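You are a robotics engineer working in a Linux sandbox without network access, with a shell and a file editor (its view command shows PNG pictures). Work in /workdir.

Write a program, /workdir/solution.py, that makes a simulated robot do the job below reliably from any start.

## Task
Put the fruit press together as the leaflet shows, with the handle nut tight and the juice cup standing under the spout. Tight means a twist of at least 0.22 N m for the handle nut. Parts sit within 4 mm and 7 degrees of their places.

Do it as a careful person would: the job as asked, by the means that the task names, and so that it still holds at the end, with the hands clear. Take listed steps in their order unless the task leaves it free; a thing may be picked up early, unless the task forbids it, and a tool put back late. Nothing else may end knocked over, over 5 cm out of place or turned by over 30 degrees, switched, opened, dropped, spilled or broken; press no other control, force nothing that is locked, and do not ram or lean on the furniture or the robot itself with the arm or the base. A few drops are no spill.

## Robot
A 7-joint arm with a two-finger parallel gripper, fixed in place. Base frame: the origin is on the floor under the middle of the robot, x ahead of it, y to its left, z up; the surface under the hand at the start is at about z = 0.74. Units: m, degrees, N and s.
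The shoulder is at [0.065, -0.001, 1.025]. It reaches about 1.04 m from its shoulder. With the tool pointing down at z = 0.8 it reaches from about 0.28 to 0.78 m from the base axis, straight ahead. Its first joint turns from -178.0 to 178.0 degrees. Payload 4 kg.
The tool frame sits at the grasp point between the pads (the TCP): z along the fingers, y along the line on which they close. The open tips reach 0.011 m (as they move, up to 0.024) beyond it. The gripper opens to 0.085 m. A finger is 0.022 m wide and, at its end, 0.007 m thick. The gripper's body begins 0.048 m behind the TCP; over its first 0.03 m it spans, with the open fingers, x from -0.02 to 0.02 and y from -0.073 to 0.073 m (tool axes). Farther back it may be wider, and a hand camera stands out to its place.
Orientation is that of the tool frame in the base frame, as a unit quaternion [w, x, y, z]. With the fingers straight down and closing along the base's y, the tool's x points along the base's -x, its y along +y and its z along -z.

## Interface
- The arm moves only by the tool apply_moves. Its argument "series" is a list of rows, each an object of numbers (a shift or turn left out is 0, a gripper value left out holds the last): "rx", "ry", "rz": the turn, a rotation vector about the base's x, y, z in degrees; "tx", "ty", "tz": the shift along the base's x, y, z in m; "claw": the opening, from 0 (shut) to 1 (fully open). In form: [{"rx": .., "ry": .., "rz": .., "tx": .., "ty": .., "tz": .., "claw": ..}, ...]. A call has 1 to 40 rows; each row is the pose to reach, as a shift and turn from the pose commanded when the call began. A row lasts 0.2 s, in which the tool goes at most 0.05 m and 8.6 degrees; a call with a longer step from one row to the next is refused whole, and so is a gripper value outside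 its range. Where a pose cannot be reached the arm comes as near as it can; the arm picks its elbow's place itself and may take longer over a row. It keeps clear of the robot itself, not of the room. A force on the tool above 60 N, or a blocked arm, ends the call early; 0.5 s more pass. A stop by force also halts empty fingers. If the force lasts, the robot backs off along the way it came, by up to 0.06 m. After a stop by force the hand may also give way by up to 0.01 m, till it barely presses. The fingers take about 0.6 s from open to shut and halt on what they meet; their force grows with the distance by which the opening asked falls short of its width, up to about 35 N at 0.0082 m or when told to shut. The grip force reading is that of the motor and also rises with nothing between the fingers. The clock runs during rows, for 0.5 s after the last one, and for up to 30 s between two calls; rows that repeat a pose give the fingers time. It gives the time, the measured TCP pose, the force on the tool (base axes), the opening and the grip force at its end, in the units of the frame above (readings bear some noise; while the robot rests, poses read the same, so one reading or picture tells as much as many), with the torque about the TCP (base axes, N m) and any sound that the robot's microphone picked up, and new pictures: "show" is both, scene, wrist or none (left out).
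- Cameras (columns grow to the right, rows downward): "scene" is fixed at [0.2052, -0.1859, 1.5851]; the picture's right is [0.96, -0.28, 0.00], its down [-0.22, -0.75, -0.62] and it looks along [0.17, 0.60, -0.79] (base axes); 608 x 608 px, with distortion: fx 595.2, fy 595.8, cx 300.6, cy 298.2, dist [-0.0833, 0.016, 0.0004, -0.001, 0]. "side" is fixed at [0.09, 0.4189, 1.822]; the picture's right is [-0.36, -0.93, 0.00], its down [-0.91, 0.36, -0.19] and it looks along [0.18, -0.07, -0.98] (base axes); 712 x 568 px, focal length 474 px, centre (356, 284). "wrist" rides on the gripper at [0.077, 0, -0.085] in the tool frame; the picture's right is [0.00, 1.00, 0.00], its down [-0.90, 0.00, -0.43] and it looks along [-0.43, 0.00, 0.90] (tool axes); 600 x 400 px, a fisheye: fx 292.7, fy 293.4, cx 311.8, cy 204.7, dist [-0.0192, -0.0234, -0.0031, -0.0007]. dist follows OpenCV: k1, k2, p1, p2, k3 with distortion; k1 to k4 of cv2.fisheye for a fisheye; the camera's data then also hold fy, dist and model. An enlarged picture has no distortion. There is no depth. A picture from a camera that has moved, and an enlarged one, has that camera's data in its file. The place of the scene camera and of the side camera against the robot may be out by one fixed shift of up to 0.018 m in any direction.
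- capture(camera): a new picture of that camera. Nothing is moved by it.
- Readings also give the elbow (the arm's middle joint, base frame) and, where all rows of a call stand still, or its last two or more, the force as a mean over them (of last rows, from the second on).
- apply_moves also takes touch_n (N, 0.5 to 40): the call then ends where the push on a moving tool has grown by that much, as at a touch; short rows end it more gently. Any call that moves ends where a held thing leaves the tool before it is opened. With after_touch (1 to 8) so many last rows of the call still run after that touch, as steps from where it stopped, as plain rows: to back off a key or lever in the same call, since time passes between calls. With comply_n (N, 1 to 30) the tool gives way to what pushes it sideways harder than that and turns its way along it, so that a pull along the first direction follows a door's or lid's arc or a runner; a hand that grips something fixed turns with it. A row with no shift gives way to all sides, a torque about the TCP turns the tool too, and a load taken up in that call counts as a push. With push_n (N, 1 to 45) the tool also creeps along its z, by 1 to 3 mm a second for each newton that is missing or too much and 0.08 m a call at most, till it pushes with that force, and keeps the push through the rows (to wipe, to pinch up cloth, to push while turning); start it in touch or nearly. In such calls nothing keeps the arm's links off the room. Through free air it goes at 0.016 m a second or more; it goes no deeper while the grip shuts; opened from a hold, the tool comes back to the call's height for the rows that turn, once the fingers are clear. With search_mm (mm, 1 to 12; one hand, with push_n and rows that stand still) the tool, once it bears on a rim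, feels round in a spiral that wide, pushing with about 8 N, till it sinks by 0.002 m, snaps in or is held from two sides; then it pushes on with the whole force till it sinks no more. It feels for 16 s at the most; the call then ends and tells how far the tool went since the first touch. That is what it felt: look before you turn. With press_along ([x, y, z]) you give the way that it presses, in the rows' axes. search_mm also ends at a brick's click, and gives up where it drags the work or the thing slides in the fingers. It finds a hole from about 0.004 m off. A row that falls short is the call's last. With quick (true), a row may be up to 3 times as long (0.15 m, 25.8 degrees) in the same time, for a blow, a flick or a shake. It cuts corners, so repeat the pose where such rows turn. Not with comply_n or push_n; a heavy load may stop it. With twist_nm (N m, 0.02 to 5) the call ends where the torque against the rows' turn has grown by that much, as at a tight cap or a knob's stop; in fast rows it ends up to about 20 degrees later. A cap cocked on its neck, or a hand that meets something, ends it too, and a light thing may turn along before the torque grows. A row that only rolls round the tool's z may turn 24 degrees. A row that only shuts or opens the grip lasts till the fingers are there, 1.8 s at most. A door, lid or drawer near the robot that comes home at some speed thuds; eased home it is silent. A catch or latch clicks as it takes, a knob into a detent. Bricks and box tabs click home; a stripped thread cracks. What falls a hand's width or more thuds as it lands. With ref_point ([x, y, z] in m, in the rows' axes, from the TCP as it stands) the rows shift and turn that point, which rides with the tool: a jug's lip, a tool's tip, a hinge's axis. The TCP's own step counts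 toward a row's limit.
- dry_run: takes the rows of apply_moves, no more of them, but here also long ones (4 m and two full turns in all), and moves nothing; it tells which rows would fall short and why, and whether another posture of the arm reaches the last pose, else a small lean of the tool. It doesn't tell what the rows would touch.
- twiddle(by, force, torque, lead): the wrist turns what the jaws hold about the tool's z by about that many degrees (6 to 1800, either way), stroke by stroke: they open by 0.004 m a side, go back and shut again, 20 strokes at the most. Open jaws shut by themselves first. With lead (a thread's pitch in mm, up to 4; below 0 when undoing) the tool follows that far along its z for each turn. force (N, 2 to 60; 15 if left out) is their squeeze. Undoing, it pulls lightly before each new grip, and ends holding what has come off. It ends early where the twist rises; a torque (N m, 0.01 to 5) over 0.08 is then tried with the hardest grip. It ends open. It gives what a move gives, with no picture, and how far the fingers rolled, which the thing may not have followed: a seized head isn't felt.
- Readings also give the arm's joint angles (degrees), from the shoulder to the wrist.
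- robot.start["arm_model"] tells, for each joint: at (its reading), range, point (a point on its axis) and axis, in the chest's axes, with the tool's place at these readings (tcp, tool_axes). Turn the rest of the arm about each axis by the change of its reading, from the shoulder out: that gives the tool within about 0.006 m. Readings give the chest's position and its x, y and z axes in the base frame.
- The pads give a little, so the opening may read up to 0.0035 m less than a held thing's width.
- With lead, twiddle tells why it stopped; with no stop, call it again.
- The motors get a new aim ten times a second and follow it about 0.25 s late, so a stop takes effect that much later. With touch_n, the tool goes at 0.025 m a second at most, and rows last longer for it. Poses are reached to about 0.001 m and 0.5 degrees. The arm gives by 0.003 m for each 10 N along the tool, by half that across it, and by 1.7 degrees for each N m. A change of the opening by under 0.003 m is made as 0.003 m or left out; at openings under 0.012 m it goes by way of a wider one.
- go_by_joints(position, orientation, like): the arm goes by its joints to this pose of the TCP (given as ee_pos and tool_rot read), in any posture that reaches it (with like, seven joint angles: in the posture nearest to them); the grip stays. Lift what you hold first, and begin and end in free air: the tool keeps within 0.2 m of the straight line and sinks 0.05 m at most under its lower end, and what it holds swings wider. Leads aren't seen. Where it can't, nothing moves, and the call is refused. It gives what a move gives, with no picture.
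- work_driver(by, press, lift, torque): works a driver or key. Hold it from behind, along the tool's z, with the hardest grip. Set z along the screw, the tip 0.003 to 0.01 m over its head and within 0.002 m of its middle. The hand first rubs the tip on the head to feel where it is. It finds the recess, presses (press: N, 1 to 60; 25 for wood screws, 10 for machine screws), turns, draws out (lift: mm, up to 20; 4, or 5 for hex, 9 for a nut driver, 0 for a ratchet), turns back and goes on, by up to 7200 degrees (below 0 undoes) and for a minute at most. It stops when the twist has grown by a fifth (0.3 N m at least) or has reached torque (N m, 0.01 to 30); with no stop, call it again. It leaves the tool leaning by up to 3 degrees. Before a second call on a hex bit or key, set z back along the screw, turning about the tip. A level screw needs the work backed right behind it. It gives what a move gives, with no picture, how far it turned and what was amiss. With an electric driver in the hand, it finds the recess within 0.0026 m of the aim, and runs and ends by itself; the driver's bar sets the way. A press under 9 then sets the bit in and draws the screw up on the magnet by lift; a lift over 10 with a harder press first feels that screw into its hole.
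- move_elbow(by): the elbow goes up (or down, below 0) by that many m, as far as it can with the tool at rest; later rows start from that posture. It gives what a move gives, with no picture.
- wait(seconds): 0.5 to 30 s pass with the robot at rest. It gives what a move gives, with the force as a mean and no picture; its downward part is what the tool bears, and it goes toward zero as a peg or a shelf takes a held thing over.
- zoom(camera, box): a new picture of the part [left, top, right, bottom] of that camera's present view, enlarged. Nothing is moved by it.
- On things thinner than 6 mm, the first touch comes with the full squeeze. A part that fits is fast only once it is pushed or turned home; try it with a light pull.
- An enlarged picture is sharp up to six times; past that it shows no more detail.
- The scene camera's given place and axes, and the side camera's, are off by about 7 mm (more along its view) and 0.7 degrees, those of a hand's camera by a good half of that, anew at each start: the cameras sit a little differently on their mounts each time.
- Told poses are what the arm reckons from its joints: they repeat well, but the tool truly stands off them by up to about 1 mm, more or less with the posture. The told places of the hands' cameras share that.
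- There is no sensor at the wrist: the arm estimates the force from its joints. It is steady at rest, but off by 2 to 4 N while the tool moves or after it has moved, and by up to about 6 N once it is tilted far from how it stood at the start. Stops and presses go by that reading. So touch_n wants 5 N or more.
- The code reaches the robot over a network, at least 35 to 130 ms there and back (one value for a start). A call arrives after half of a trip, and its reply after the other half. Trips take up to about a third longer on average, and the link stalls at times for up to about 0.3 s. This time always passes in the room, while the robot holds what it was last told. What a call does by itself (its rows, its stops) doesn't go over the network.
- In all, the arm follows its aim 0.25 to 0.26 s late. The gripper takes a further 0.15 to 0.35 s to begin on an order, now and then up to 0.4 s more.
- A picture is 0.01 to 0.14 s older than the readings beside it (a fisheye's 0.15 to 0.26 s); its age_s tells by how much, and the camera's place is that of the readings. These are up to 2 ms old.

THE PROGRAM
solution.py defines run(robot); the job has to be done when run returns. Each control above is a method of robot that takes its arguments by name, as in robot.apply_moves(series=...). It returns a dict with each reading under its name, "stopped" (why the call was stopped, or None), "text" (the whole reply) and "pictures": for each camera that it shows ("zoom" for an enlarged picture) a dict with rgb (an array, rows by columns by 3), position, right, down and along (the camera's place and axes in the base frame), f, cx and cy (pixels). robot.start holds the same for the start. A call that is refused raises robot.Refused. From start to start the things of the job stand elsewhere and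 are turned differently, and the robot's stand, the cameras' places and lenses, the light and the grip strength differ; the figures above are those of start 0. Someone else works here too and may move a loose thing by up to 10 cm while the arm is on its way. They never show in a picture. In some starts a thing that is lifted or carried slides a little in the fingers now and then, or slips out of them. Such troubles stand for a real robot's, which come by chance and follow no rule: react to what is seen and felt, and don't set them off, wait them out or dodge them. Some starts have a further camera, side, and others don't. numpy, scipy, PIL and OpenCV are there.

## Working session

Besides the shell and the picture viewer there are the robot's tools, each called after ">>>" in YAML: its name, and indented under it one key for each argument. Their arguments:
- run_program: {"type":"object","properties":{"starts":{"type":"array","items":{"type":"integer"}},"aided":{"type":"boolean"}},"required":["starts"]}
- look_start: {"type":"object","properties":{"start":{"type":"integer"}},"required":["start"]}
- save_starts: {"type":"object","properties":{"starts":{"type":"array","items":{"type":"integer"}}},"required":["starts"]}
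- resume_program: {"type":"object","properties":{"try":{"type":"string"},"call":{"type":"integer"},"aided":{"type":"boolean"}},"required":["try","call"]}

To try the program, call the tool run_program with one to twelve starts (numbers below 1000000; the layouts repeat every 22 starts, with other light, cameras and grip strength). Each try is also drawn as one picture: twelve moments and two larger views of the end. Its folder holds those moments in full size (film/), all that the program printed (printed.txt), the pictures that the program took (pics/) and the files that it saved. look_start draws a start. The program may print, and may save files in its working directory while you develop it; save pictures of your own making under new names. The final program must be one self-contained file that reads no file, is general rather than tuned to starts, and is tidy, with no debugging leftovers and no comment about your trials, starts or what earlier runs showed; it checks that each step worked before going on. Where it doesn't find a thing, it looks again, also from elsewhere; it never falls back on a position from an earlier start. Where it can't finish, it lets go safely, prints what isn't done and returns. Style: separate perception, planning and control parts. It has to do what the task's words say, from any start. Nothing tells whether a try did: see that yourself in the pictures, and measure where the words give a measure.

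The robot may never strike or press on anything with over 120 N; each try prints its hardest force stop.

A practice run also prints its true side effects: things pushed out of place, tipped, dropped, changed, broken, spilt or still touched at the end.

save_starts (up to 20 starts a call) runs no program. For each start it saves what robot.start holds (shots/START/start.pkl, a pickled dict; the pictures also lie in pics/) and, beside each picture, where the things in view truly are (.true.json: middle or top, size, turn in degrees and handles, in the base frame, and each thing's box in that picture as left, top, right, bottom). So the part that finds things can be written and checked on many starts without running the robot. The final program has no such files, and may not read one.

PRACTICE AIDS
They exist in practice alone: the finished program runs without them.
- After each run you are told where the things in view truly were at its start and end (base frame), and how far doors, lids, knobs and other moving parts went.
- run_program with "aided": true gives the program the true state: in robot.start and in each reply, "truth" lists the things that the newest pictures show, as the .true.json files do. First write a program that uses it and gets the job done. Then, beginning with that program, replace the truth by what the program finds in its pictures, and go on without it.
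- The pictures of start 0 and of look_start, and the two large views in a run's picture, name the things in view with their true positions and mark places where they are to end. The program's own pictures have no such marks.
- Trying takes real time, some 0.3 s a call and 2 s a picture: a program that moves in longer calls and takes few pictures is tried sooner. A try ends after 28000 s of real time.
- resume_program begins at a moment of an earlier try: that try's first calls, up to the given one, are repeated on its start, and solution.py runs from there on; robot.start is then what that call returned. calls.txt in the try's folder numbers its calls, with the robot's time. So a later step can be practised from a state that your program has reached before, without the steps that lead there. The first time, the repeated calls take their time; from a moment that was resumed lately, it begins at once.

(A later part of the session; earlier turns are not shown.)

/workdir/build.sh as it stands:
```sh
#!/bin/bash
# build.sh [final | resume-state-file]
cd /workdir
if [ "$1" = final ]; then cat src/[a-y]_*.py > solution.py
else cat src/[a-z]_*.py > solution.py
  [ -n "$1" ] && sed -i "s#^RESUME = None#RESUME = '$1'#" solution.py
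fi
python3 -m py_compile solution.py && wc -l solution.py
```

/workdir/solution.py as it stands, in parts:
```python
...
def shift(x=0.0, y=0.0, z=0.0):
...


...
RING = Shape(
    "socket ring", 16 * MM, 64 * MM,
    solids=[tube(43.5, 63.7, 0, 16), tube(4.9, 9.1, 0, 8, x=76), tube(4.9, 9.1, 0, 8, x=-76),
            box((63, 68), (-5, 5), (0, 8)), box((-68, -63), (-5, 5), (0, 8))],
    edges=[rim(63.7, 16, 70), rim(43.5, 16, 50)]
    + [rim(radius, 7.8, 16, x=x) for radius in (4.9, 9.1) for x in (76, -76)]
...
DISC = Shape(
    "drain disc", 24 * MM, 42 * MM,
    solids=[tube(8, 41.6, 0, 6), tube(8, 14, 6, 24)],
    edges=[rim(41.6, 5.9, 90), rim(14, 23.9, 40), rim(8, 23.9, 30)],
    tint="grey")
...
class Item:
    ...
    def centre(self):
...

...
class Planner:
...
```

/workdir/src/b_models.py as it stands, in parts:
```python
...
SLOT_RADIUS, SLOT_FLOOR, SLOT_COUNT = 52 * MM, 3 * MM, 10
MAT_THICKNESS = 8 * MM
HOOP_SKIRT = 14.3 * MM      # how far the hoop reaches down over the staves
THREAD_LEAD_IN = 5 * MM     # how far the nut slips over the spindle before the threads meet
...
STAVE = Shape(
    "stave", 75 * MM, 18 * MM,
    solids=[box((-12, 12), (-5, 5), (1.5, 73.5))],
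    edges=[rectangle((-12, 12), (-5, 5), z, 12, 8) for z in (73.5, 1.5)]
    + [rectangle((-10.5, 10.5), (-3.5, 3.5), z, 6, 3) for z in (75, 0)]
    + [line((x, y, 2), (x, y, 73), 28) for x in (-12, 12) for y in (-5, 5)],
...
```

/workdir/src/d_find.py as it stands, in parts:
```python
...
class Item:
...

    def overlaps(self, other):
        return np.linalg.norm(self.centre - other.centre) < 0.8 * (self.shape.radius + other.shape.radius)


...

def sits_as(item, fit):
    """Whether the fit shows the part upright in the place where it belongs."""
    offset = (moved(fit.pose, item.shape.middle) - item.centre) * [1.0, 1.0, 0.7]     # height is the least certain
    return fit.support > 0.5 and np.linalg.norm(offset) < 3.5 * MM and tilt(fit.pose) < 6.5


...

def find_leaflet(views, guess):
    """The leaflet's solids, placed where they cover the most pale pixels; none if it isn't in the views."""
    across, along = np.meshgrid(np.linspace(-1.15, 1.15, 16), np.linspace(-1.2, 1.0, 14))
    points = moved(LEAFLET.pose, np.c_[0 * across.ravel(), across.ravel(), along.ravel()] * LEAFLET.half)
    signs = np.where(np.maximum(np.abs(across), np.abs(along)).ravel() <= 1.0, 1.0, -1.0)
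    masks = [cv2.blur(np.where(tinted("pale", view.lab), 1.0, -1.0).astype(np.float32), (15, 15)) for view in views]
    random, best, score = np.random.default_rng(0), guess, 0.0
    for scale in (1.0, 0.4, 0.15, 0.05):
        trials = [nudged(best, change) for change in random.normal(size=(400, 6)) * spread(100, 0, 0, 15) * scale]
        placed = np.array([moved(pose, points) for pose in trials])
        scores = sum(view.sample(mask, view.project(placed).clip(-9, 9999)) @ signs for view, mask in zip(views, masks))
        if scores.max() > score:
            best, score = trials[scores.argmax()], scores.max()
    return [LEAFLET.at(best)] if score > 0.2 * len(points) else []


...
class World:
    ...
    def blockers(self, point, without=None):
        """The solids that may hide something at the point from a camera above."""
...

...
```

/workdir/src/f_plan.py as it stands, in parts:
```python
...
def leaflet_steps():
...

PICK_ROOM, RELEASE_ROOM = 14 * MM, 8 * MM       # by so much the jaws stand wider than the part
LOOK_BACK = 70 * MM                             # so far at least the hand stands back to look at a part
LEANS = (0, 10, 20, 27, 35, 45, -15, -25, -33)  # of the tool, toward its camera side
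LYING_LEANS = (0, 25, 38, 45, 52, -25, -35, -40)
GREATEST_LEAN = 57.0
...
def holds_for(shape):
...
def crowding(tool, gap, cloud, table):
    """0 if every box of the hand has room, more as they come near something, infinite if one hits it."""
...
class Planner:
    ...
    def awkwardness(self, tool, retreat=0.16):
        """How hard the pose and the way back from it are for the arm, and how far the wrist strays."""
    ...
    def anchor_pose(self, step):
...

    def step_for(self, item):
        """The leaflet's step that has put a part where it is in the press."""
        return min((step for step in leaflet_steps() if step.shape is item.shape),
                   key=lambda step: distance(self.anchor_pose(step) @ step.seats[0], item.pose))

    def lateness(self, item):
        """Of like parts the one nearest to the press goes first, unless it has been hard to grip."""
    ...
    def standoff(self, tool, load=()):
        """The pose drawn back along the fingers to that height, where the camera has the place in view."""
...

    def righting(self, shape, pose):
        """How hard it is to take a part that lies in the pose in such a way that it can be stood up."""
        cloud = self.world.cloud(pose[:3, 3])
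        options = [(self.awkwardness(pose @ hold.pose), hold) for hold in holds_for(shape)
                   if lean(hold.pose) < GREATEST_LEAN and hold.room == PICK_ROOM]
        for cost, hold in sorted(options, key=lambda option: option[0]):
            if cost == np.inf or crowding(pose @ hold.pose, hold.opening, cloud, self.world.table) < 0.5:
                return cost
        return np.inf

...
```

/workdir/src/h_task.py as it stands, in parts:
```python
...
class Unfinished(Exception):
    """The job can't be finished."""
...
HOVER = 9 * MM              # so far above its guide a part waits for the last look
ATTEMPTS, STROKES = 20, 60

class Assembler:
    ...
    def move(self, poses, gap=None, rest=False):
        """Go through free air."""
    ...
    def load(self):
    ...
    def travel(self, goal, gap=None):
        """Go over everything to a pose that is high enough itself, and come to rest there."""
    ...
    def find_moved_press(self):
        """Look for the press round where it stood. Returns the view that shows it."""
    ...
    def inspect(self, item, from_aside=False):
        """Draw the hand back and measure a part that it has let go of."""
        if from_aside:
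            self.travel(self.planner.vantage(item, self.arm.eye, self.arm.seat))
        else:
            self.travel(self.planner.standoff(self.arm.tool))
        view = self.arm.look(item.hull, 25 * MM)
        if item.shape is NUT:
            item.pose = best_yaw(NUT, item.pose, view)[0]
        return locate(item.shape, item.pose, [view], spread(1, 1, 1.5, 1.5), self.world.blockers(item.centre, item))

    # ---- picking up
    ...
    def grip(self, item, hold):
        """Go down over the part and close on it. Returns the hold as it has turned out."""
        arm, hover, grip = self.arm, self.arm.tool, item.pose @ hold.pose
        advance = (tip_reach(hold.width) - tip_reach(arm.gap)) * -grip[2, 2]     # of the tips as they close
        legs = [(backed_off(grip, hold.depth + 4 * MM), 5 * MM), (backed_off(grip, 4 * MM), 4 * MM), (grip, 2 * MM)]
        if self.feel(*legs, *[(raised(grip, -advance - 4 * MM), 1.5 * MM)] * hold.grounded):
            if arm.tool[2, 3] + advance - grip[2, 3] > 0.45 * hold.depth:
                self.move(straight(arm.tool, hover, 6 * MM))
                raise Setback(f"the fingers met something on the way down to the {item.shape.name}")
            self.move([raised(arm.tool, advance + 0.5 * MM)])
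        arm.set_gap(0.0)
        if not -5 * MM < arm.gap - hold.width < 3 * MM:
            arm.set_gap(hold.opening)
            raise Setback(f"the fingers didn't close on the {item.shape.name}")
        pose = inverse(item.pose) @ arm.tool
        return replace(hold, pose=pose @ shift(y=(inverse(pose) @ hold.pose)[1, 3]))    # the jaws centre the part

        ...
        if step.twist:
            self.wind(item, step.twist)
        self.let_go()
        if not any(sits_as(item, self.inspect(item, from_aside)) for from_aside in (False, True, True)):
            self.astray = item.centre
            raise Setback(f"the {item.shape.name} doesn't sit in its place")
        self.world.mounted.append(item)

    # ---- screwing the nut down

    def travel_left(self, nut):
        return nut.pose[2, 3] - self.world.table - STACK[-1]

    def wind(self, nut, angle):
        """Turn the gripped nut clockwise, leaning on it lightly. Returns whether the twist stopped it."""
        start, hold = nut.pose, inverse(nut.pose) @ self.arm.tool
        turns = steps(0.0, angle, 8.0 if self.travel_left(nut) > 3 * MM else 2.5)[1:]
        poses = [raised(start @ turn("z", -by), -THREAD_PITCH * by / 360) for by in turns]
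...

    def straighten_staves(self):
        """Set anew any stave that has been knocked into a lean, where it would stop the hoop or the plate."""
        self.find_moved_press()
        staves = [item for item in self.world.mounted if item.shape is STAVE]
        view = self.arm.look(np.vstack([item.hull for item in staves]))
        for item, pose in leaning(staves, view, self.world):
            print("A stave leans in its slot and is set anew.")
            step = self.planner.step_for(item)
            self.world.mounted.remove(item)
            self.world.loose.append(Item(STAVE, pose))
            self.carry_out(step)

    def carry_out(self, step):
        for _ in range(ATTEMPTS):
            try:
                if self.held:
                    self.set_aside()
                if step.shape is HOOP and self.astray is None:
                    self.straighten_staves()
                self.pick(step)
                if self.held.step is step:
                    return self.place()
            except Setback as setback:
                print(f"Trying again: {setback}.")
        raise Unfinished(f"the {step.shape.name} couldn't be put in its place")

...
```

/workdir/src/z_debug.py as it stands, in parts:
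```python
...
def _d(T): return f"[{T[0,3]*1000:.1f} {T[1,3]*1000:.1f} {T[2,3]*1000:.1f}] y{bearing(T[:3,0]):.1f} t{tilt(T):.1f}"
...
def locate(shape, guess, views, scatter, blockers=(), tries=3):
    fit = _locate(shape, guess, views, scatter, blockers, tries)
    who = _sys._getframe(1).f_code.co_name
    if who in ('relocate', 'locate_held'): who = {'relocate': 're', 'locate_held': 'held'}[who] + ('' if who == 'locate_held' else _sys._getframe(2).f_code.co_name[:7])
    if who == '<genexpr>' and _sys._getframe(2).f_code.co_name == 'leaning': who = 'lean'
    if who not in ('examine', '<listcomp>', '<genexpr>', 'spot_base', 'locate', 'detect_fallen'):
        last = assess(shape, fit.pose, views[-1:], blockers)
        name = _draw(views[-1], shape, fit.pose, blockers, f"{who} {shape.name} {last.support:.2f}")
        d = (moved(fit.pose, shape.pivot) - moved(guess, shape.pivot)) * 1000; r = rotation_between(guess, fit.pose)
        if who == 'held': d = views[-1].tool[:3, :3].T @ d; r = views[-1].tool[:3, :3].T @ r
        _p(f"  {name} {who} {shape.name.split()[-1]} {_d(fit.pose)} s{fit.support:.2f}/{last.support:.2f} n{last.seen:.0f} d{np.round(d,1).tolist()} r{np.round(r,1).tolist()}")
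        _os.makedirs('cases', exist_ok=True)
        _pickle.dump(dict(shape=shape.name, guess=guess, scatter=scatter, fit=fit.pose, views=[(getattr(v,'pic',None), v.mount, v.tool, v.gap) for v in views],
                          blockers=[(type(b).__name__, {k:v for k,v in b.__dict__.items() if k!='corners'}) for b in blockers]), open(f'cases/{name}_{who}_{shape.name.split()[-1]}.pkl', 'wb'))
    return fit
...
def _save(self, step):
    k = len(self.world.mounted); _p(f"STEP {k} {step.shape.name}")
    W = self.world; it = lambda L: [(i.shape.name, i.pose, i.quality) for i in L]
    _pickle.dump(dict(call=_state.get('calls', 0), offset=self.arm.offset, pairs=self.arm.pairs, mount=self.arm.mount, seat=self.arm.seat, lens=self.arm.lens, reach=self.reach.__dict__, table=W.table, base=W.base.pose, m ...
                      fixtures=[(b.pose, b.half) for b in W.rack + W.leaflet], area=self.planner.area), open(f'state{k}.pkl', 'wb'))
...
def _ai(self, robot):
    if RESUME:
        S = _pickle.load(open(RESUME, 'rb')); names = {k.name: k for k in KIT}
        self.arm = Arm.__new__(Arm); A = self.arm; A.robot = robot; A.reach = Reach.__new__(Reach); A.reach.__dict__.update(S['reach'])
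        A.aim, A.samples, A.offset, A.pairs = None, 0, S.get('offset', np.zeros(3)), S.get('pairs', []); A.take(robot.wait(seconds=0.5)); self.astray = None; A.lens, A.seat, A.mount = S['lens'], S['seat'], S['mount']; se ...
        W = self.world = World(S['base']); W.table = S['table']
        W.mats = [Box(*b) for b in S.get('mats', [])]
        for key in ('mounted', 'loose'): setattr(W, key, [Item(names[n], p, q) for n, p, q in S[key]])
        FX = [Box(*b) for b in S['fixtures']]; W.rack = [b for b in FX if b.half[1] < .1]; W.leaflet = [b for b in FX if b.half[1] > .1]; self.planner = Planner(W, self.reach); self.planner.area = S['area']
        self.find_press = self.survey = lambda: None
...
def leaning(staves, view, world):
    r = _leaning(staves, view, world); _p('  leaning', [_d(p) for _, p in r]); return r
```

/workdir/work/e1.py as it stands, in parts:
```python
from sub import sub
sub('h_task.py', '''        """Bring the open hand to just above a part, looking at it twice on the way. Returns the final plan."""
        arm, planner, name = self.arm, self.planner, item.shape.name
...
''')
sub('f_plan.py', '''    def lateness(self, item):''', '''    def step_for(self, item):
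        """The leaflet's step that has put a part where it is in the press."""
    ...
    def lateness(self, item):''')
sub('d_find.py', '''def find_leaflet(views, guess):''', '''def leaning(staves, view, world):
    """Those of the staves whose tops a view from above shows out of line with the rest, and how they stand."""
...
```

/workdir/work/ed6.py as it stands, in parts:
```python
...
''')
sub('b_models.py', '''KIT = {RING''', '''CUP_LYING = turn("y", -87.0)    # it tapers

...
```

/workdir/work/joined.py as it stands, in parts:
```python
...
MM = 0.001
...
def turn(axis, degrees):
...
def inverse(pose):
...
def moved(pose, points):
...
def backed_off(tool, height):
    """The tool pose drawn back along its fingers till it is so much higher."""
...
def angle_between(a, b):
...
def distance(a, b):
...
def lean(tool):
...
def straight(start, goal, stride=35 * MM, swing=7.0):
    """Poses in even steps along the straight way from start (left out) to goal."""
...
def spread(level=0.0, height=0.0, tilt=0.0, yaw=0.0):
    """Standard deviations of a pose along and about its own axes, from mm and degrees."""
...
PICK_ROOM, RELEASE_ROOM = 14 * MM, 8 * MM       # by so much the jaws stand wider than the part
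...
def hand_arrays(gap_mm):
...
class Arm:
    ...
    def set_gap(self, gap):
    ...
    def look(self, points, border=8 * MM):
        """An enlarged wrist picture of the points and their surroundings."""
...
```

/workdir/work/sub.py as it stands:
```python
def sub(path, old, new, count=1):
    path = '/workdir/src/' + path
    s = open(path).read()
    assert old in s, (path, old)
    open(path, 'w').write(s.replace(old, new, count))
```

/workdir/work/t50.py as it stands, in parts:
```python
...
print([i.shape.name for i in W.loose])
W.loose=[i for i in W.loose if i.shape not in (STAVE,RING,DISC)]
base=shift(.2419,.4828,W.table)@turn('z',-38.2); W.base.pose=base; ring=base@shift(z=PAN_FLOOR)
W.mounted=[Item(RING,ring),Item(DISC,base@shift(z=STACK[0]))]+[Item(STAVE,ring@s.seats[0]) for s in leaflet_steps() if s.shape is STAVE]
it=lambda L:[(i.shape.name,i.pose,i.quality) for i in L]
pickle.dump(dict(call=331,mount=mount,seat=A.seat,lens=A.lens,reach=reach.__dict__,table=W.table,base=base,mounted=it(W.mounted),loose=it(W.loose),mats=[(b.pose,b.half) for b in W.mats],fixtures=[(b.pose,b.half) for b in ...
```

View /workdir/work/m.png

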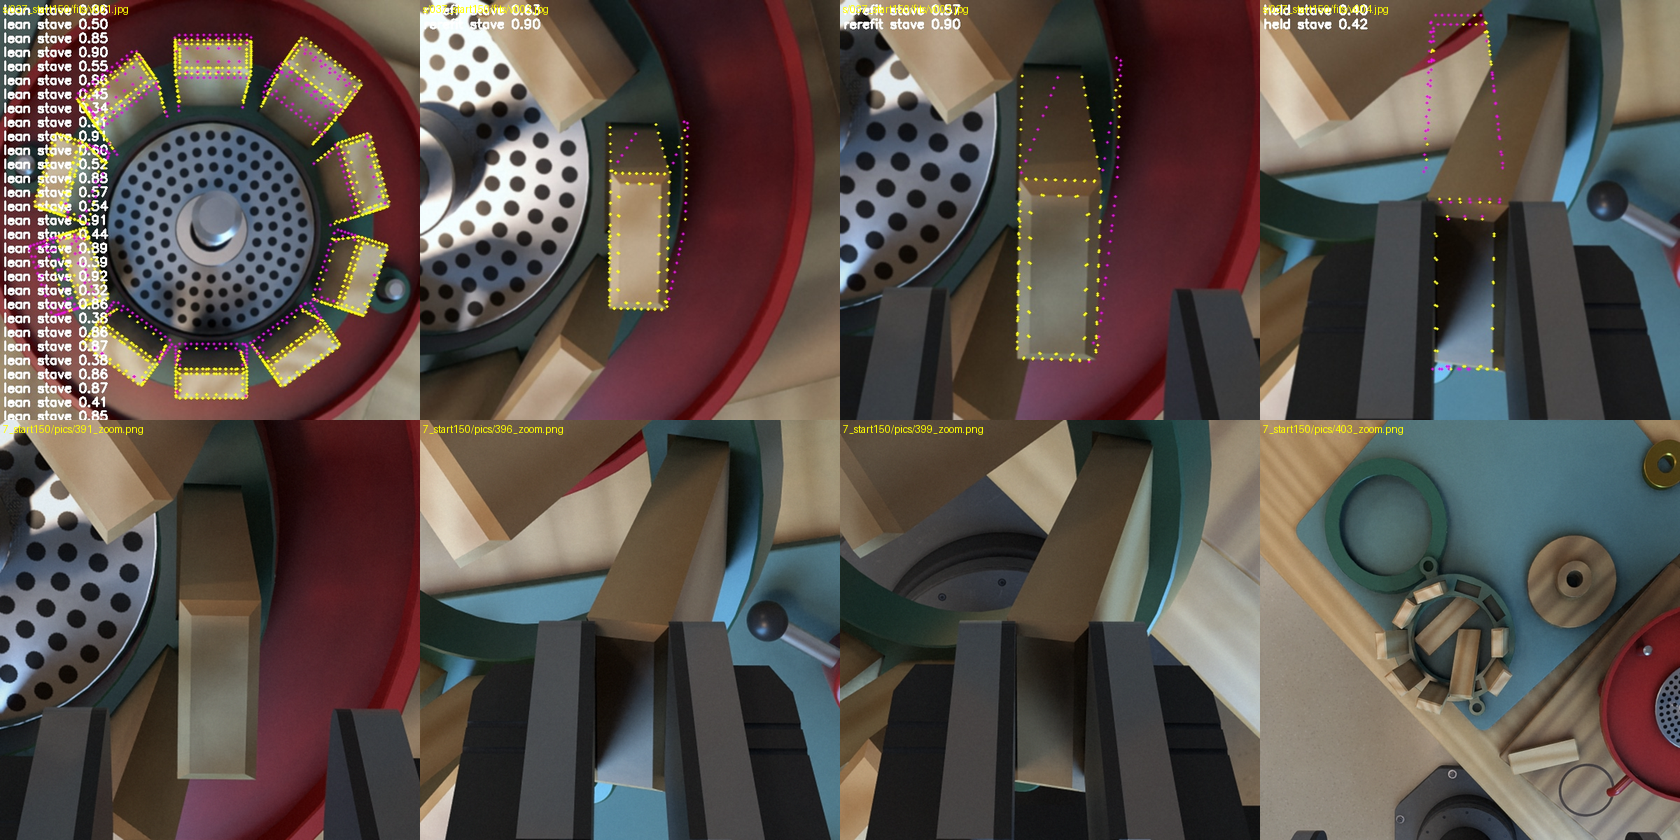

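```bash
cd /workdir; grep -l "stave doesn't sit" runs/0[12]*/printed.txt runs/03[01]*/printed.txt | tr '\n' ' '; cat > work/e2.py <<'EOF'
from sub import sub
import re
s=open('../src/d_find.py').read()
a=s.index('def sits_as(item, fit):'); b=s.index('def find_leaflet(views, guess):')
s=s[:a]+'''def locate_seated(item, view, blockers):
    """The fit of a part that is in its seat, in whichever way it stands there."""
    fits = []
    for pose in item.stances():
        fits.append(locate(item.shape, pose, [view], spread(1, 1, 1.5, 1.5), blockers))
        if fits[-1].support > 0.75:
            break
    return max(fits, key=lambda fit: fit.support)


def sits_as(item, fit):
    """Whether the fit shows the part in the place where it belongs."""
    def agrees(pose):
        offset = moved(fit.pose - pose, item.shape.middle) * [1.0, 1.0, 0.7]    # height is the least certain
        return np.linalg.norm(offset) < 3.5 * MM and angle_between(fit.pose[:3, 2], pose[:3, 2]) < 6.5

    return fit.support > 0.5 and any(map(agrees, item.stances()))


def leaning(staves, view, world):
    """Those of the staves in the press whose tops a view from above shows out of line with the rest."""
    fits = [locate_seated(item, view, world.blockers(item.centre, item)) for item in staves]
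    offsets = np.array([moved(fit.pose - item.pose, STAVE.pivot)[:2] for item, fit in zip(staves, fits)])
    offsets = np.linalg.norm(offsets - np.median(offsets, axis=0), axis=1)
    return [item for item, fit, offset in zip(staves, fits, offsets) if fit.support > 0.55 and offset > 3.5 * MM]


'''+s[b:]
open('../src/d_find.py','w').write(s)
sub('d_find.py','''    def overlaps(self, other):''','''    def stances(self):
        """The poses that it may have in its seat. A stave may also lean against either wall of its slot."""
        return [self.pose @ turn("x", angle) for angle in ((0.0, -SLOT_PLAY, SLOT_PLAY) if self.shape is STAVE else [0])]

    def overlaps(self, other):''')
sub('d_find.py','''        return [self.pose @ turn("x", angle) for angle in ((0.0, -SLOT_PLAY, SLOT_PLAY) if self.shape is STAVE else [0])]
''','''        angles = (-SLOT_PLAY, SLOT_PLAY) if self.shape is STAVE else ()
        return [self.pose] + [self.pose @ turn("x", angle) for angle in angles]
''')
sub('b_models.py','''MAT_THICKNESS = 8 * MM
''','''SLOT_PLAY = 5.5             # degrees by which a stave can lean inward or outward in its slot
MAT_THICKNESS = 8 * MM
''')
sub('f_plan.py','''    def step_for(self, item):
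        """The leaflet's step that has put a part where it is in the press."""
        return min((step for step in leaflet_steps() if step.shape is item.shape),
                   key=lambda step: distance(self.anchor_pose(step) @ step.seats[0], item.pose))

''','')
sub('f_plan.py','''    def righting(self, shape, pose):''','''    def gathering(self, stave):
        """The best hold on an upright stave in the press with the jaws wide enough to take it in from a lean."""
        cloud, options = self.world.cloud(stave.centre, without=stave), []
        for hold in (replace(hold, room=GATHER_ROOM) for hold in holds_for(STAVE)):
            tool = stave.pose @ hold.pose
            if hold.width < 15 * MM and lean(tool) < 30.0:
                tightness = max(crowding(tool, gap, cloud, self.world.table) for gap in (hold.width, hold.opening))
                options.append((hold.cost + self.awkwardness(tool) + 3.0 * tightness, hold))
        cost, hold = min(options, key=lambda option: option[0])
        return hold if cost < np.inf else None

    def righting(self, shape, pose):''')
sub('f_plan.py','''PICK_ROOM, RELEASE_ROOM = 14 * MM, 8 * MM       # by so much the jaws stand wider than the part
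LOOK_BACK = 70 * MM                             # so far at least the hand stands back to look at a part
''','''PICK_ROOM, RELEASE_ROOM = 14 * MM, 8 * MM       # by so much the jaws stand wider than the part
GATHER_ROOM = 22 * MM                           # and by so much round a stave that leans
LOOK_BACK = 70 * MM                             # so far at least the hand stands back to look at a part
''')
sub('h_task.py','''        return locate(item.shape, item.pose, [view], spread(1, 1, 1.5, 1.5), self.world.blockers(item.centre, item))
''','''        return locate_seated(item, view, self.world.blockers(item.centre, item))
''')
s=open('../src/h_task.py').read()
a=s.index('    def straighten_staves(self):'); b=s.index('    def carry_out(self, step):')
s=s[:a]+s[b:]
s=s.replace('''    # ---- screwing the nut down
''','''    # ---- straightening the staves

    def pinch_upright(self, stave):
        """Close the jaws where a leaning stave should stand. Lifted, it would bind in its slot."""
        hold = self.planner.gathering(stave)
        if hold:
            grip = stave.pose @ hold.pose
            self.travel(self.planner.standoff(grip), hold.opening)
            self.move(straight(self.arm.tool, backed_off(grip, hold.depth + 12 * MM), 25 * MM), rest=True)
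            self.grip(stave, hold)
            self.arm.set_gap(hold.width + RELEASE_ROOM)

    def straighten_staves(self):
        """Stand up any staves that have been knocked into a lean, where they would stop the hoop or the plate."""
        staves = [item for item in self.world.mounted if item.shape is STAVE]
        for _ in range(3):
            self.find_moved_press()
            askew = leaning(staves, self.arm.look(np.vstack([item.hull for item in staves])), self.world)
            if not askew:
                return
            for stave in askew:
                print("A stave leans in its slot and is stood up.")
                with suppress(Setback):
                    self.pinch_upright(stave)

    # ---- screwing the nut down
''')
open('../src/h_task.py','w').write(s)
s=open('../src/z_debug.py').read()
s=s.replace("""    if who == '<genexpr>' and _sys._getframe(2).f_code.co_name == 'leaning': who = 'lean'\n""","""    if who == 'locate_seated': who = 'inspect' if _sys._getframe(2).f_code.co_name == 'inspect' else 'lean'\n""").replace("[_d(p) for _, p in r]","[_d(i.pose) for i in r]")
open('../src/z_debug.py','w').write(s)
EOF
cd work; python3 e2.py; cd ..; awk 'length>120' src/[a-h]*.py; cd work; cat > t51.py <<'EOF'
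from t7 import *
import glob
for f in ['s150_12.pkl']+sorted(glob.glob('../runs/030_*/state12.pkl'))+sorted(glob.glob('../runs/028_*/state12.pkl')):
    W,R,P=load(f); o=[]; t=time.time()
    for i in W.mounted:
        if i.shape is STAVE:
            h=P.gathering(i)
            if h is None: o.append('NONE'); continue
            tool=i.pose@h.pose; c=crowding(tool,h.opening,W.cloud(i.centre,without=i),W.table)
            o.append(f"L{lean(tool):.0f}d{h.depth*1000:.0f}c{c:.1f}")
    print(f[-25:-12],' '.join(o),f'{time.time()-t:.0f}s')
EOF
python3 t51.py
```

```text
 L27d13c1.2 L27d13c1.3 L27d13c1.3 L27d19c1.3 L27d19c1.3 L27d13c1.3 L27d13c1.3 L27d13c1.3 L27d19c1.3 L27d13c1.2 5s
/030_start110 L27d19c1.2 L27d19c1.2 L27d13c1.4 L27d19c1.3 L27d13c1.3 L27d13c1.3 L27d13c1.3 L27d13c1.3 L27d19c1.3 L27d19c1.3 5s
/030_start112 L27d19c1.2 L27d13c1.3 L27d19c1.2 L27d13c1.4 L27d13c1.3 L27d13c1.3 L27d13c1.3 L27d13c1.3 L27d13c1.4 L27d19c1.3 6s
/030_start113 L27d19c1.3 L27d13c1.2 L27d19c1.3 L27d13c1.3 L27d13c1.3 L27d13c1.3 L27d13c1.3 L27d13c1.2 L27d13c1.4 L27d19c1.4 5s
/030_start117 L27d19c1.2 L27d13c1.3 L27d19c1.3 L27d13c1.4 L27d13c1.3 L27d13c1.3 L27d13c1.3 L27d13c1.3 L27d13c1.3 L27d19c1.3 5s
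/030_start120 L27d19c1.2 L27d13c1.4 L27d19c1.2 L27d13c1.5 L27d13c1.2 L27d13c1.3 L27d13c1.2 L27d13c1.3 L27d13c1.3 L27d19c1.2 5s
30_start12355 L27d19c1.3 L27d13c1.3 L27d19c1.3 L27d13c1.3 L27d13c1.3 L27d13c1.3 L27d13c1.3 L27d13c1.2 L27d13c1.3 L27d19c1.4 5s
/030_start124 L27d19c1.2 L27d13c1.3 L27d19c1.2 L27d13c1.4 L27d13c1.2 L27d13c1.3 L27d13c1.2 L27d13c1.3 L27d13c1.3 L27d19c1.3 6s
/030_start127 L27d13c1.5 L27d19c1.2 L27d13c1.5 L27d13c1.1 L27d13c1.3 L27d13c1.1 L27d13c1.2 L27d13c1.2 L27d19c1.2 L27d13c1.2 5s
/030_start129 L27d13c1.3 L27d19c1.3 L27d13c1.3 L27d13c1.2 L27d13c1.4 L27d13c1.2 L27d13c1.3 L27d13c1.3 L27d13c1.2 L27d19c1.3 5s
030_start5003 L27d19c1.2 L27d13c1.2 L27d19c1.3 L27d13c1.3 L27d13c1.3 L27d13c1.3 L27d13c1.4 L27d13c1.3 L27d13c1.4 L27d19c1.4 5s
030_start7771 L27d19c1.3 L27d13c1.3 L27d19c1.4 L27d13c1.3 L27d13c1.3 L27d13c1.2 L27d13c1.3 L27d13c1.2 L27d13c1.3 L27d13c1.3 5s
30_start90215 L27d19c1.2 L27d13c1.4 L27d19c1.2 L27d13c1.4 L27d13c1.2 L27d13c1.3 L27d13c1.2 L27d13c1.3 L27d13c1.3 L27d19c1.3 5s
/028_start100 L27d19c1.2 L27d13c1.3 L27d19c1.3 L27d13c1.3 L27d13c1.3 L27d13c1.3 L27d13c1.3 L27d13c1.2 L27d13c1.3 L27d19c1.4 6s
/028_start101 L27d19c1.2 L27d13c1.3 L27d19c1.3 L27d13c1.4 L27d13c1.3 L27d13c1.3 L27d13c1.3 L27d13c1.3 L27d13c1.3 L27d19c1.3 5s
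/028_start104 L27d19c1.3 L27d13c1.4 L27d13c1.3 L27d13c1.3 L27d13c1.2 L27d13c1.2 L27d13c1.2 L27d13c1.2 L27d13c1.3 L27d13c1.2 5s
/028_start106 L27d13c1.3 L27d19c1.4 L27d13c1.2 L27d13c1.3 L27d13c1.2 L27d13c1.3 L27d13c1.2 L27d13c1.3 L27d13c1.2 L27d13c1.3 5s
s/028_start89 L27d19c1.2 L27d13c1.4 L27d19c1.2 L27d13c1.5 L27d13c1.2 L27d13c1.3 L27d13c1.2 L27d13c1.3 L27d13c1.3 L27d19c1.2 6s
s/028_start92 L27d19c1.2 L27d13c1.4 L27d19c1.3 L27d13c1.4 L27d13c1.2 L27d13c1.2 L27d13c1.2 L27d13c1.2 L27d13c1.3 L27d19c1.3 5s
s/028_start93 L27d19c1.3 L27d13c1.3 L27d13c1.3 L27d13c1.3 L27d13c1.2 L27d13c1.2 L27d13c1.2 L27d13c1.2 L27d13c1.3 L27d13c1.2 5s
s/028_start94 L27d19c1.2 L27d13c1.4 L27d19c1.2 L27d13c1.4 L27d13c1.2 L27d13c1.3 L27d13c1.2 L27d13c1.3 L27d13c1.3 L27d19c1.3 5s
s/028_start96 L27d19c1.3 L27d13c1.3 L27d19c1.3 L27d13c1.3 L27d13c1.2 L27d13c1.2 L27d13c1.2 L27d13c1.2 L27d13c1.3 L27d19c1.3 6s
s/028_start97 L27d19c1.3 L27d13c1.3 L27d13c1.3 L27d13c1.2 L27d13c1.3 L27d13c1.1 L27d13c1.3 L27d13c1.1 L27d13c1.3 L27d13c1.2 6s
s/028_start99 L27d19c1.2 L27d13c1.4 L27d19c1.3 L27d13c1.4 L27d13c1.2 L27d13c1.3 L27d13c1.2 L27d13c1.2 L27d13c1.3 L27d19c1.3 6s
```

```bash
cd /workdir/work; cat > t52.py <<'EOF'
from t7 import *
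W,R,P=load('s150_12.pkl'); i=[i for i in W.mounted if i.shape is STAVE][2]
def rooms(tool,gap,cloud):
    inv,half,_=hand_arrays(round(gap/MM)); pts=moved(inverse(tool),cloud)
    out=np.abs(pts@inv[:,:3,:3].transpose(0,2,1)+inv[:,None,:3,3])-half[:,None]
    return np.sqrt((out.clip(min=0)**2).sum(2).min(1))*1000
cloud=W.cloud(i.centre,without=i)
for h in holds_for(STAVE):
    tool=i.pose@h.pose
    if h.width<.015 and lean(tool)<40 and h.room==PICK_ROOM and P.awkwardness(tool)<5:
        o=[]
        for g in (.010,.018,.032):
            r=rooms(tool,g,cloud); k=np.argsort(r)[:2]; o.append(' '.join(f'b{j}:{r[j]:.1f}' for j in k))
        print(f'L{lean(tool):.0f} d{h.depth*1000:.0f} hc{h.cost:.1f} aw{P.awkwardness(tool):.1f}',' | '.join(o))
EOF
python3 t52.py | head -50
```

```text
L0 d25 hc0.2 aw0.2 b9:0.0 b1:6.9 | b9:0.0 b1:7.2 | b9:0.0 b5:2.0
L0 d25 hc0.2 aw0.7 b8:0.0 b0:6.9 | b8:0.0 b0:7.2 | b8:0.0 b4:2.0
L0 d19 hc0.3 aw0.2 b9:0.0 b1:6.9 | b9:0.0 b1:7.2 | b9:0.0 b5:2.0
L0 d19 hc0.3 aw0.7 b8:0.0 b0:6.9 | b8:0.0 b0:7.2 | b8:0.0 b4:2.0
L0 d13 hc0.4 aw0.2 b9:0.1 b1:6.9 | b9:0.0 b1:7.2 | b9:0.0 b5:2.0
L0 d13 hc0.4 aw0.7 b8:0.1 b0:6.9 | b8:0.0 b0:7.2 | b8:0.0 b4:2.0
L0 d7 hc0.7 aw0.2 b9:3.6 b1:6.9 | b9:1.0 b1:7.2 | b9:0.0 b5:2.0
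L0 d7 hc0.7 aw0.8 b8:3.6 b0:6.9 | b8:1.0 b0:7.2 | b8:0.0 b4:2.0
L10 d25 hc0.3 aw0.1 b9:0.0 b1:4.9 | b9:0.0 b1:5.3 | b9:0.0 b5:2.0
L10 d25 hc0.3 aw1.1 b8:0.0 b0:4.9 | b8:0.0 b0:5.3 | b8:0.0 b4:2.0
L10 d19 hc0.4 aw0.1 b9:0.0 b1:5.1 | b9:0.0 b1:5.5 | b9:0.0 b5:2.0
L10 d19 hc0.4 aw1.2 b8:0.0 b0:5.1 | b8:0.0 b0:5.5 | b8:0.0 b4:2.0
L10 d13 hc0.5 aw0.1 b9:1.5 b1:5.6 | b9:0.0 b1:6.0 | b9:0.0 b5:2.0
L10 d13 hc0.5 aw1.2 b8:1.7 b0:5.6 | b8:0.0 b0:6.0 | b8:0.0 b4:2.0
L10 d7 hc0.9 aw0.1 b9:4.9 b1:5.4 | b9:2.2 b1:5.8 | b9:0.0 b5:2.0
L10 d7 hc0.9 aw1.3 b8:5.1 b0:5.4 | b8:2.4 b0:5.8 | b8:0.0 b4:2.0
L20 d25 hc0.6 aw0.1 b9:0.0 b1:2.8 | b9:0.0 b1:3.5 | b9:0.0 b5:2.0
L20 d19 hc0.6 aw0.1 b9:0.6 b1:3.7 | b9:0.0 b1:4.3 | b9:0.0 b5:2.0
L20 d13 hc0.8 aw0.1 b9:3.9 b1:4.8 | b9:1.6 b1:5.2 | b9:0.0 b5:2.0
L20 d7 hc1.4 aw0.1 b1:3.9 b9:6.7 | b9:3.8 b1:4.5 | b9:0.0 b5:2.0
L27 d25 hc0.8 aw0.2 b1:1.3 b9:4.6 | b1:2.4 b9:3.1 | b9:0.0 b5:2.0
L27 d19 hc0.9 aw0.2 b1:2.9 b9:5.6 | b1:3.6 b9:4.2 | b9:0.2 b5:2.0
L27 d13 hc1.1 aw0.2 b1:3.9 b9:6.6 | b1:4.4 b9:4.7 | b9:0.7 b5:2.5
L27 d7 hc1.9 aw0.2 b1:3.4 b9:8.2 | b1:4.1 b9:5.4 | b9:0.0 b5:2.0
L35 d25 hc1.2 aw0.4 b1:0.0 b7:2.8 | b1:2.0 b7:2.9 | b9:2.7 b7:3.2
L35 d19 hc1.3 aw0.4 b1:1.5 b3:6.8 | b1:2.6 b9:8.4 | b5:3.6 b9:4.0
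L35 d13 hc1.6 aw0.4 b1:3.3 b3:9.0 | b1:3.9 b9:9.1 | b5:4.2 b9:4.9
L35 d7 hc2.5 aw0.3 b1:5.3 b0:10.1 | b1:5.8 b9:8.2 | b5:3.6 b9:3.7
L15 d25 hc1.4 aw0.9 b9:0.0 b1:3.7 | b9:0.0 b1:4.3 | b9:0.0 b5:2.0
L15 d25 hc1.4 aw0.4 b8:0.0 b0:3.7 | b8:0.0 b0:4.3 | b8:0.0 b4:2.0
L15 d19 hc1.5 aw1.0 b9:0.0 b1:4.7 | b9:0.0 b1:5.1 | b9:0.0 b5:2.0
L15 d19 hc1.5 aw0.4 b8:0.0 b0:4.7 | b8:0.0 b0:5.1 | b8:0.0 b4:2.0
L15 d13 hc1.7 aw0.4 b8:2.4 b0:4.9 | b8:0.0 b0:5.3 | b8:0.0 b4:2.0
L15 d7 hc2.1 aw0.4 b0:5.1 b8:5.8 | b8:3.0 b0:5.5 | b8:0.0 b4:2.0
L25 d25 hc1.7 aw0.2 b0:1.7 b8:3.1 | b8:2.0 b0:2.7 | b8:0.0 b4:2.0
L25 d19 hc1.8 aw0.2 b0:3.3 b8:4.3 | b8:2.8 b0:3.9 | b8:0.0 b4:2.0
L25 d13 hc2.0 aw0.2 b0:4.0 b8:5.5 | b8:3.3 b0:4.5 | b8:0.2 b4:2.1
L25 d7 hc2.7 aw0.2 b0:3.4 b8:7.8 | b0:4.0 b8:5.0 | b8:0.0 b4:2.0
L33 d25 hc2.1 aw0.1 b0:0.0 b6:3.8 | b0:2.1 b6:3.7 | b8:1.7 b4:3.1
L33 d19 hc2.2 aw0.1 b0:1.9 b2:7.0 | b0:2.8 b8:7.6 | b8:3.0 b4:3.6
L33 d13 hc2.4 aw0.1 b0:3.7 b2:9.2 | b0:4.2 b8:8.1 | b8:3.7 b4:3.8
L33 d7 hc3.4 aw0.1 b0:4.9 b1:9.9 | b0:5.4 b8:7.2 | b8:2.6 b4:3.3
L38 d18 hc4.5 aw0.1 b0:0.0 b2:0.0 | b0:0.0 b6:0.0 | b0:0.0 b6:0.2
L38 d18 hc5.5 aw0.1 b0:0.0 b2:0.0 | b0:0.0 b2:0.0 | b0:0.0 b4:0.0
L38 d18 hc6.5 aw0.1 b0:0.0 b2:2.2 | b0:0.0 b2:4.8 | b0:2.7 b6:9.1
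```

```bash
cd /workdir/work; python3 - <<'EOF'
from sub import sub
sub('f_plan.py','if hold.width < 15 * MM and lean(tool) < 30.0:','if hold.width < 15 * MM and lean(tool) < 37.0:')
sub('h_task.py','''            grip = stave.pose @ hold.pose
            self.travel(self.planner.standoff(grip), hold.opening)
            self.move(straight(self.arm.tool, backed_off(grip, hold.depth + 12 * MM), 25 * MM), rest=True)
            self.grip(stave, hold)
''','''            self.travel(self.planner.standoff(stave.pose @ hold.pose), hold.opening)
            self.grip(stave, hold)
''')
sub('h_task.py','arm, hover, grip = self.arm, self.arm.tool, item.pose @ hold.pose','arm, start, grip = self.arm, self.arm.tool, item.pose @ hold.pose')
sub('h_task.py','straight(arm.tool, hover, 6 * MM))','straight(arm.tool, start, 6 * MM))')
EOF
timeout 40 python3 t51.py | head -5; cd ..; cat >> src/z_debug.py <<'EOF'
STOP_AT = None
_carry = Assembler.carry_out
def _co(self, step):
    if STOP_AT and step.shape.name == STOP_AT: raise Unfinished('stop here')
    return _carry(self, step)
Assembler.carry_out = _co
EOF
./build.sh /workdir/work/s150_12.pkl; sed -i "s/^STOP_AT = None/STOP_AT = 'spacer block'/; s/^ATTEMPTS, STROKES = 20, 60/ATTEMPTS, STROKES = 3, 60/" solution.py
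```

```text
2474 solution.py
```

>>> resume_program:
  try: "031_start150"
  call: 331

```text
start 150: the program ran to its end; ended at 1001 s after 54 calls; force stops 0; side effects: none; picture: runs/038_start150/film.png
truly, at the start (base frame, m): press base middle [0.239, 0.45, 0.839], turned -43.0 degrees; socket ring middle [0.078, 0.789, 0.756], turned -122.0 degrees; top hoop middle [-0.064, 0.651, 0.756], turned 135.0 degrees; stave middle [0.289, 0.27, 0.785], turned -47.0 degrees; stave middle [0.326, 0.23, 0.785], turned -47.0 degrees; stave middle [0.364, 0.189, 0.785], turned -47.0 degrees; stave middle [0.401, 0.149, 0.785], turned -47.0 degrees; stave middle [0.438, 0.109, 0.785], turned -47.0 degrees; stave middle [0.336, 0.314, 0.785], turned -47.0 degrees; stave middle [0.374, 0.274, 0.785], turned -47.0 degrees; stave middle [0.411, 0.233, 0.785], turned -47.0 degrees; stave middle [0.449, 0.193, 0.785], turned -47.0 degrees; stave middle [0.486, 0.153, 0.785], turned -47.0 degrees; drain disc middle [0.035, 0.523, 0.76], turned 135.0 degrees; pressing plate middle [0.127, 0.601, 0.762], turned 135.0 degrees; spacer block middle [0.389, 0.351, 0.756], turned -138.0 degrees
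truly, at the end (base frame, m): press base middle [0.223, 0.458, 0.839], turned -38.0 degrees; socket ring middle [0.243, 0.484, 0.82], turned 142.0 degrees; top hoop middle [0.243, 0.483, 0.884], turned 113.0 degrees; stave middle [0.229, 0.534, 0.852], turned -165.0 degrees; stave middle [0.202, 0.516, 0.852], turned -128.0 degrees; stave middle [0.19, 0.486, 0.852], turned -93.0 degrees; stave middle [0.283, 0.451, 0.852], turned 52.0 degrees; stave middle [0.199, 0.455, 0.852], turned 124.0 degrees; stave middle [0.261, 0.533, 0.852], turned -20.0 degrees; stave middle [0.286, 0.512, 0.852], turned 124.0 degrees; stave middle [0.295, 0.482, 0.852], turned 88.0 degrees; stave middle [0.224, 0.435, 0.852], turned -20.0 degrees; stave middle [0.257, 0.434, 0.852], turned 16.0 degrees; drain disc middle [0.243, 0.484, 0.824], turned 137.0 degrees; pressing plate middle [0.243, 0.484, 0.85], turned 138.0 degrees; spacer block middle [0.389, 0.351, 0.756], turned -138.0 degrees
A stave leans in its slot and is stood up.
A stave leans in its slot and is stood up.
Stopped: stop here.
Not done: spacer block, spacer block, spacer block, washer, handle nut, juice cup
```

```bash
cd /workdir; cp -r src src_bak8; grep -v " lean stave" runs/038_start150/log.txt | head -16 | cut -c1-200; sed -i "s/A.take(robot.wait(seconds=0.5)); self.astray = None;/A.take(robot.wait(seconds=0.5)); self.astray = S.get('astray');/" src/z_debug.py; cd work; python3 - <<'EOF'
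s=open('t50.py').read()
s=s.replace("W.loose=[i for i in W.loose if i.shape not in (STAVE,RING,DISC)]","keep=np.array([[.401,.149],[.438,.109],[.486,.153]]); W.loose=[i for i in W.loose if i.shape not in (STAVE,RING,DISC) or i.shape is STAVE and np.linalg.norm(keep-i.centre[:2],axis=1).min()<.02]")
s=s.replace("base=shift(.2419,.4828,W.table)@turn('z',-38.2)","base=W.base.pose")
s=s.replace("it=lambda","put=np.array([[.251,.525],[.223,.51],[.21,.481],[.282,.521],[.307,.499],[.309,.468]]); W.mounted=[i for i in W.mounted if i.shape is not STAVE or np.linalg.norm(put-i.centre[:2],axis=1).min()<.012]; print(len(W.mounted),len(W.loose))\nit=lambda")
s=s.replace("call=331","call=193,astray=np.array([.36,.417,.75])").replace("s150_12.pkl","s150_8.pkl")
open('t53.py','w').write(s)
EOF
python3 t53.py; cd ..; ./build.sh /workdir/work/s150_8.pkl; cat >> solution.py <<'EOF'
_c2 = Assembler.carry_out
def _c3(self, step):
    if len(self.world.mounted) >= 9: raise Unfinished('stop here')
    return _c2(self, step)
Assembler.carry_out = _c3
Planner.lateness = lambda self, item: (0, np.linalg.norm(item.centre - self.world.base.centre))
ATTEMPTS = 5
EOF
```

```text
[880|c332] STEP 12 top hoop
[880|c332]   > find_moved_press
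[884|c335]   leaning ['[284.4 511.5 816.3] y123.7 t0.0', '[189.2 484.7 816.3] y-92.3 t0.0']
[900|c338]   gripped gap 10.0 force 41.4 F[0.4, 0.3, -0.6]
[914|c343]   gripped gap 10.0 force 41.6 F[-0.4, -0.6, 0.4]
[916|c344]   > find_moved_press
[920|c348]   leaning []
[929|c350]   v003 rerefit hoop [-65.2 648.6 749.9] y0.0 t0.0 s0.76/0.76 n209 d[-0.1, 0.6, 1.8] r[0.0, 0.0, -0.0]
[929|c350]   v003 rerefit hoop [-65.3 648.6 749.6] y-0.0 t0.8 s0.77/0.77 n208 d[-0.2, 0.5, 1.5] r[0.3, -0.7, -0.0]
[933|c352]   v004 rerefit hoop [-64.6 649.5 750.1] y0.0 t0.0 s0.71/0.71 n168 d[0.6, 0.9, 0.2] r[-0.0, 0.0, 0.0]
[933|c352]   v004 rerefit hoop [-64.6 649.5 750.0] y0.0 t0.1 s0.71/0.71 n168 d[0.6, 0.9, 0.1] r[-0.0, 0.1, 0.0]
[933|c352]   plan L10+ w16 dep11 d0 c1.3 tw 0.0 q [100, 51, 3, 75, 2, 46, -24]
[938|c354]   gripped gap 15.9 force 41.9 F[-0.3, -1.2, 0.4]
[945|c357]   v005 held hoop [220.6 455.1 965.7] y-23.0 t4.1 s0.85/0.85 n152 d[0.3, -0.0, 3.8] r[-2.4, 3.4, -0.4]
[945|c358]   v006 refit_press ring [241.0 482.3 814.1] y-38.3 t0.0 s0.67/0.67 n50 d[0.1, -0.1, 0.8] r[-0.0, -0.0, -0.0]
[948|c360]   v007 held hoop [240.8 481.6 900.9] y-23.0 t0.3 s0.84/0.84 n153 d[-0.1, 0.2, 0.2] r[0.2, 0.0, 0.0]
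[16, 19, 22, 25, 28, 31, 34, 37]
['drain disc', 'juice cup', 'top hoop', 'socket ring', 'pressing plate', 'washer', 'stave', 'spacer block', 'spacer block', 'spacer block', 'stave', 'stave', 'stave', 'stave', 'stave', 'stave', 'stave', 'handle nut', 'stave', 'stave']
8 11
2474 solution.py
```

>>> resume_program:
  try: "031_start150"
  call: 193

```text
start 150: the program ran to its end; ended at 612 s after 42 calls; force stops 0; side effects: none; picture: runs/039_start150/film.png
truly, at the start (base frame, m): press base middle [0.239, 0.45, 0.839], turned -43.0 degrees; socket ring middle [0.078, 0.789, 0.756], turned -122.0 degrees; top hoop middle [-0.064, 0.651, 0.756], turned 135.0 degrees; stave middle [0.289, 0.27, 0.785], turned -47.0 degrees; stave middle [0.326, 0.23, 0.785], turned -47.0 degrees; stave middle [0.364, 0.189, 0.785], turned -47.0 degrees; stave middle [0.401, 0.149, 0.785], turned -47.0 degrees; stave middle [0.438, 0.109, 0.785], turned -47.0 degrees; stave middle [0.336, 0.314, 0.785], turned -47.0 degrees; stave middle [0.374, 0.274, 0.785], turned -47.0 degrees; stave middle [0.411, 0.233, 0.785], turned -47.0 degrees; stave middle [0.449, 0.193, 0.785], turned -47.0 degrees; stave middle [0.486, 0.153, 0.785], turned -47.0 degrees; drain disc middle [0.035, 0.523, 0.76], turned 135.0 degrees; pressing plate middle [0.127, 0.601, 0.762], turned 135.0 degrees; spacer block middle [0.389, 0.351, 0.756], turned -138.0 degrees
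truly, at the end (base frame, m): press base middle [0.239, 0.45, 0.839], turned -43.0 degrees; socket ring middle [0.261, 0.474, 0.82], turned 137.0 degrees; top hoop middle [-0.064, 0.651, 0.756], turned 135.0 degrees; stave middle [0.251, 0.525, 0.853], turned -168.0 degrees; stave middle [0.223, 0.509, 0.853], turned -132.0 degrees; stave middle [0.21, 0.481, 0.853], turned -96.0 degrees; stave middle [0.3, 0.439, 0.853], turned 47.0 degrees; stave middle [0.438, 0.109, 0.785], turned -47.0 degrees; stave middle [0.283, 0.521, 0.852], turned -25.0 degrees; stave middle [0.307, 0.499, 0.852], turned 119.0 degrees; stave middle [0.313, 0.468, 0.853], turned 83.0 degrees; stave middle [0.36, 0.417, 0.752], turned -43.0 degrees; stave middle [0.486, 0.153, 0.785], turned -47.0 degrees; drain disc middle [0.261, 0.474, 0.824], turned 132.0 degrees; pressing plate middle [0.127, 0.601, 0.762], turned 135.0 degrees; spacer block middle [0.389, 0.351, 0.756], turned -138.0 degrees
Stopped: stop here.
Not done: stave, stave, stave, top hoop, pressing plate, spacer block, spacer block, spacer block, washer, handle nut, juice cup
```

```bash
cd /workdir; cut -c1-220 runs/039_start150/log.txt | head -40
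```

```text
[454|c194] STEP 8 stave
[454|c194]   > search
[456|c196]   v001 fallen #1 x1 stave 6s ['[331.9 387.1 755.6] y137.1 t89.2 q0.64', '[283.1 335.6 757.8] y137.0 t77.1 q0.42']
[464|c198]   v002 fallen #2 x2 stave 7s ['[336.5 383.9 757.2] y136.5 t87.4 q0.48', '[379.2 429.1 741.2] y46.4 t4.7 q0.51']
[464|c198]   confirm False [331.9 387.1 755.6] y137.1 t89.2 -> None
[474|c200]    fallen #3 x2 stave 8s []
[474|c200]   confirm False [283.1 335.6 757.8] y137.0 t77.1 -> None
[484|c202]   v003 fallen #4 x1 stave 6s ['[332.1 388.0 759.8] y137.3 t87.3 q0.59', '[288.5 513.9 858.1] y151.2 t3.2 q0.43']
[493|c204]   v004 fallen #5 x2 stave 7s ['[331.4 386.2 753.1] y137.1 t89.0 q0.45', '[281.9 334.3 744.3] y133.0 t87.1 q0.45']
[493|c204]   confirm False [332.1 388.0 759.8] y137.3 t87.3 -> None
[503|c206]    fallen #6 x2 stave 8s []
[503|c206]   confirm False [288.5 513.9 858.1] y151.2 t3.2 -> None
[514|c208]   v005 fallen #7 x1 stave 6s ['[332.5 385.4 758.8] y137.1 t80.0 q0.64', '[284.3 334.1 759.9] y137.0 t68.3 q0.48']
[522|c210]   v006 fallen #8 x2 stave 8s ['[332.3 387.5 747.4] y137.3 t90.4 q0.44']
[522|c210]   confirm False [332.5 385.4 758.8] y137.1 t80.0 -> None
[532|c212]    fallen #9 x2 stave 7s []
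[532|c212]   confirm False [284.3 334.1 759.9] y137.0 t68.3 -> None
[542|c214]   v007 fallen #10 x1 stave 6s ['[330.0 386.2 756.3] y138.9 t81.4 q0.46', '[279.6 333.1 758.0] y133.2 t80.6 q0.49', '[164.8 537.6 767.5] y155.6 t97.8 q0.44']
[550|c216]   v008 fallen #11 x2 stave 7s ['[332.7 388.2 744.6] y137.3 t87.8 q0.56']
[550|c216]   confirm True [330.0 386.2 756.3] y138.9 t81.4 -> [332.7 388.2 744.6] y137.3 t87.8 q0.56
[581|c218]   v009 rerefit stave [398.8 147.4 750.8] y133.3 t0.2 s0.85/0.85 n111 d[-0.6, 4.0, 6.0] r[-0.2, 0.1, -0.1]
[584|c220]   v010 rerefit stave [399.7 147.9 750.6] y132.7 t0.0 s0.81/0.81 n137 d[0.8, 0.3, -0.2] r[0.0, -0.0, -0.7]
[584|c220]   plan L0- w10 dep7 d0 c1.4 tw 0.0 q [52, 27, 38, 117, -23, 44, -46]
[588|c222]   gripped gap 10.0 force 41.9 F[0.8, 0.6, 1.1]
[596|c225]   v011 held stave [282.8 422.2 967.2] y-132.8 t1.0 s0.95/0.95 n99 d[0.0, 0.4, 0.3] r[0.8, -0.2, 0.0]
[596|c226]   v012 refit_press ring [259.8 473.1 814.6] y-42.6 t0.0 s0.83/0.83 n168 d[0.1, 0.5, 1.3] r[0.0, 0.0, 0.4]
[600|c228]   v013 held stave [297.7 437.3 840.3] y-132.8 t0.2 s0.86/0.86 n75 d[0.0, 0.4, -0.1] r[0.8, 0.0, 0.0]
[600|c229]   v014 refit_press ring [260.7 473.4 814.8] y-42.6 t0.1 s0.77/0.77 n140 d[0.9, 0.3, 1.5] r[-0.1, 0.1, 0.0]
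[600|c229]     seen e[1.6, -0.3, 22.4] r[0.1, -0.1, -0.2]
[600|c229]   place L1+ w10 dep7 d0 c1.4 q [73, 32, 18, 86, -10, 64, -6]
[600|c229]     pre  e[1.6, -0.3, 22.4] r[0.1, -0.1, -0.2]
[605|c230]     post e[-0.5, 0.1, -0.4] r[0.1, 0.1, -0.2] False
[605|c230]   lowered True h -0.4 F[0.4, 0.3, 3.0]
[610|c234]   v015 inspect stave [299.3 438.8 818.3] y-132.3 t0.5 s0.87/0.87 n88 d[0.0, -0.0, 0.6] r[0.5, -0.3, 0.4]
[612|c235] END 9
```

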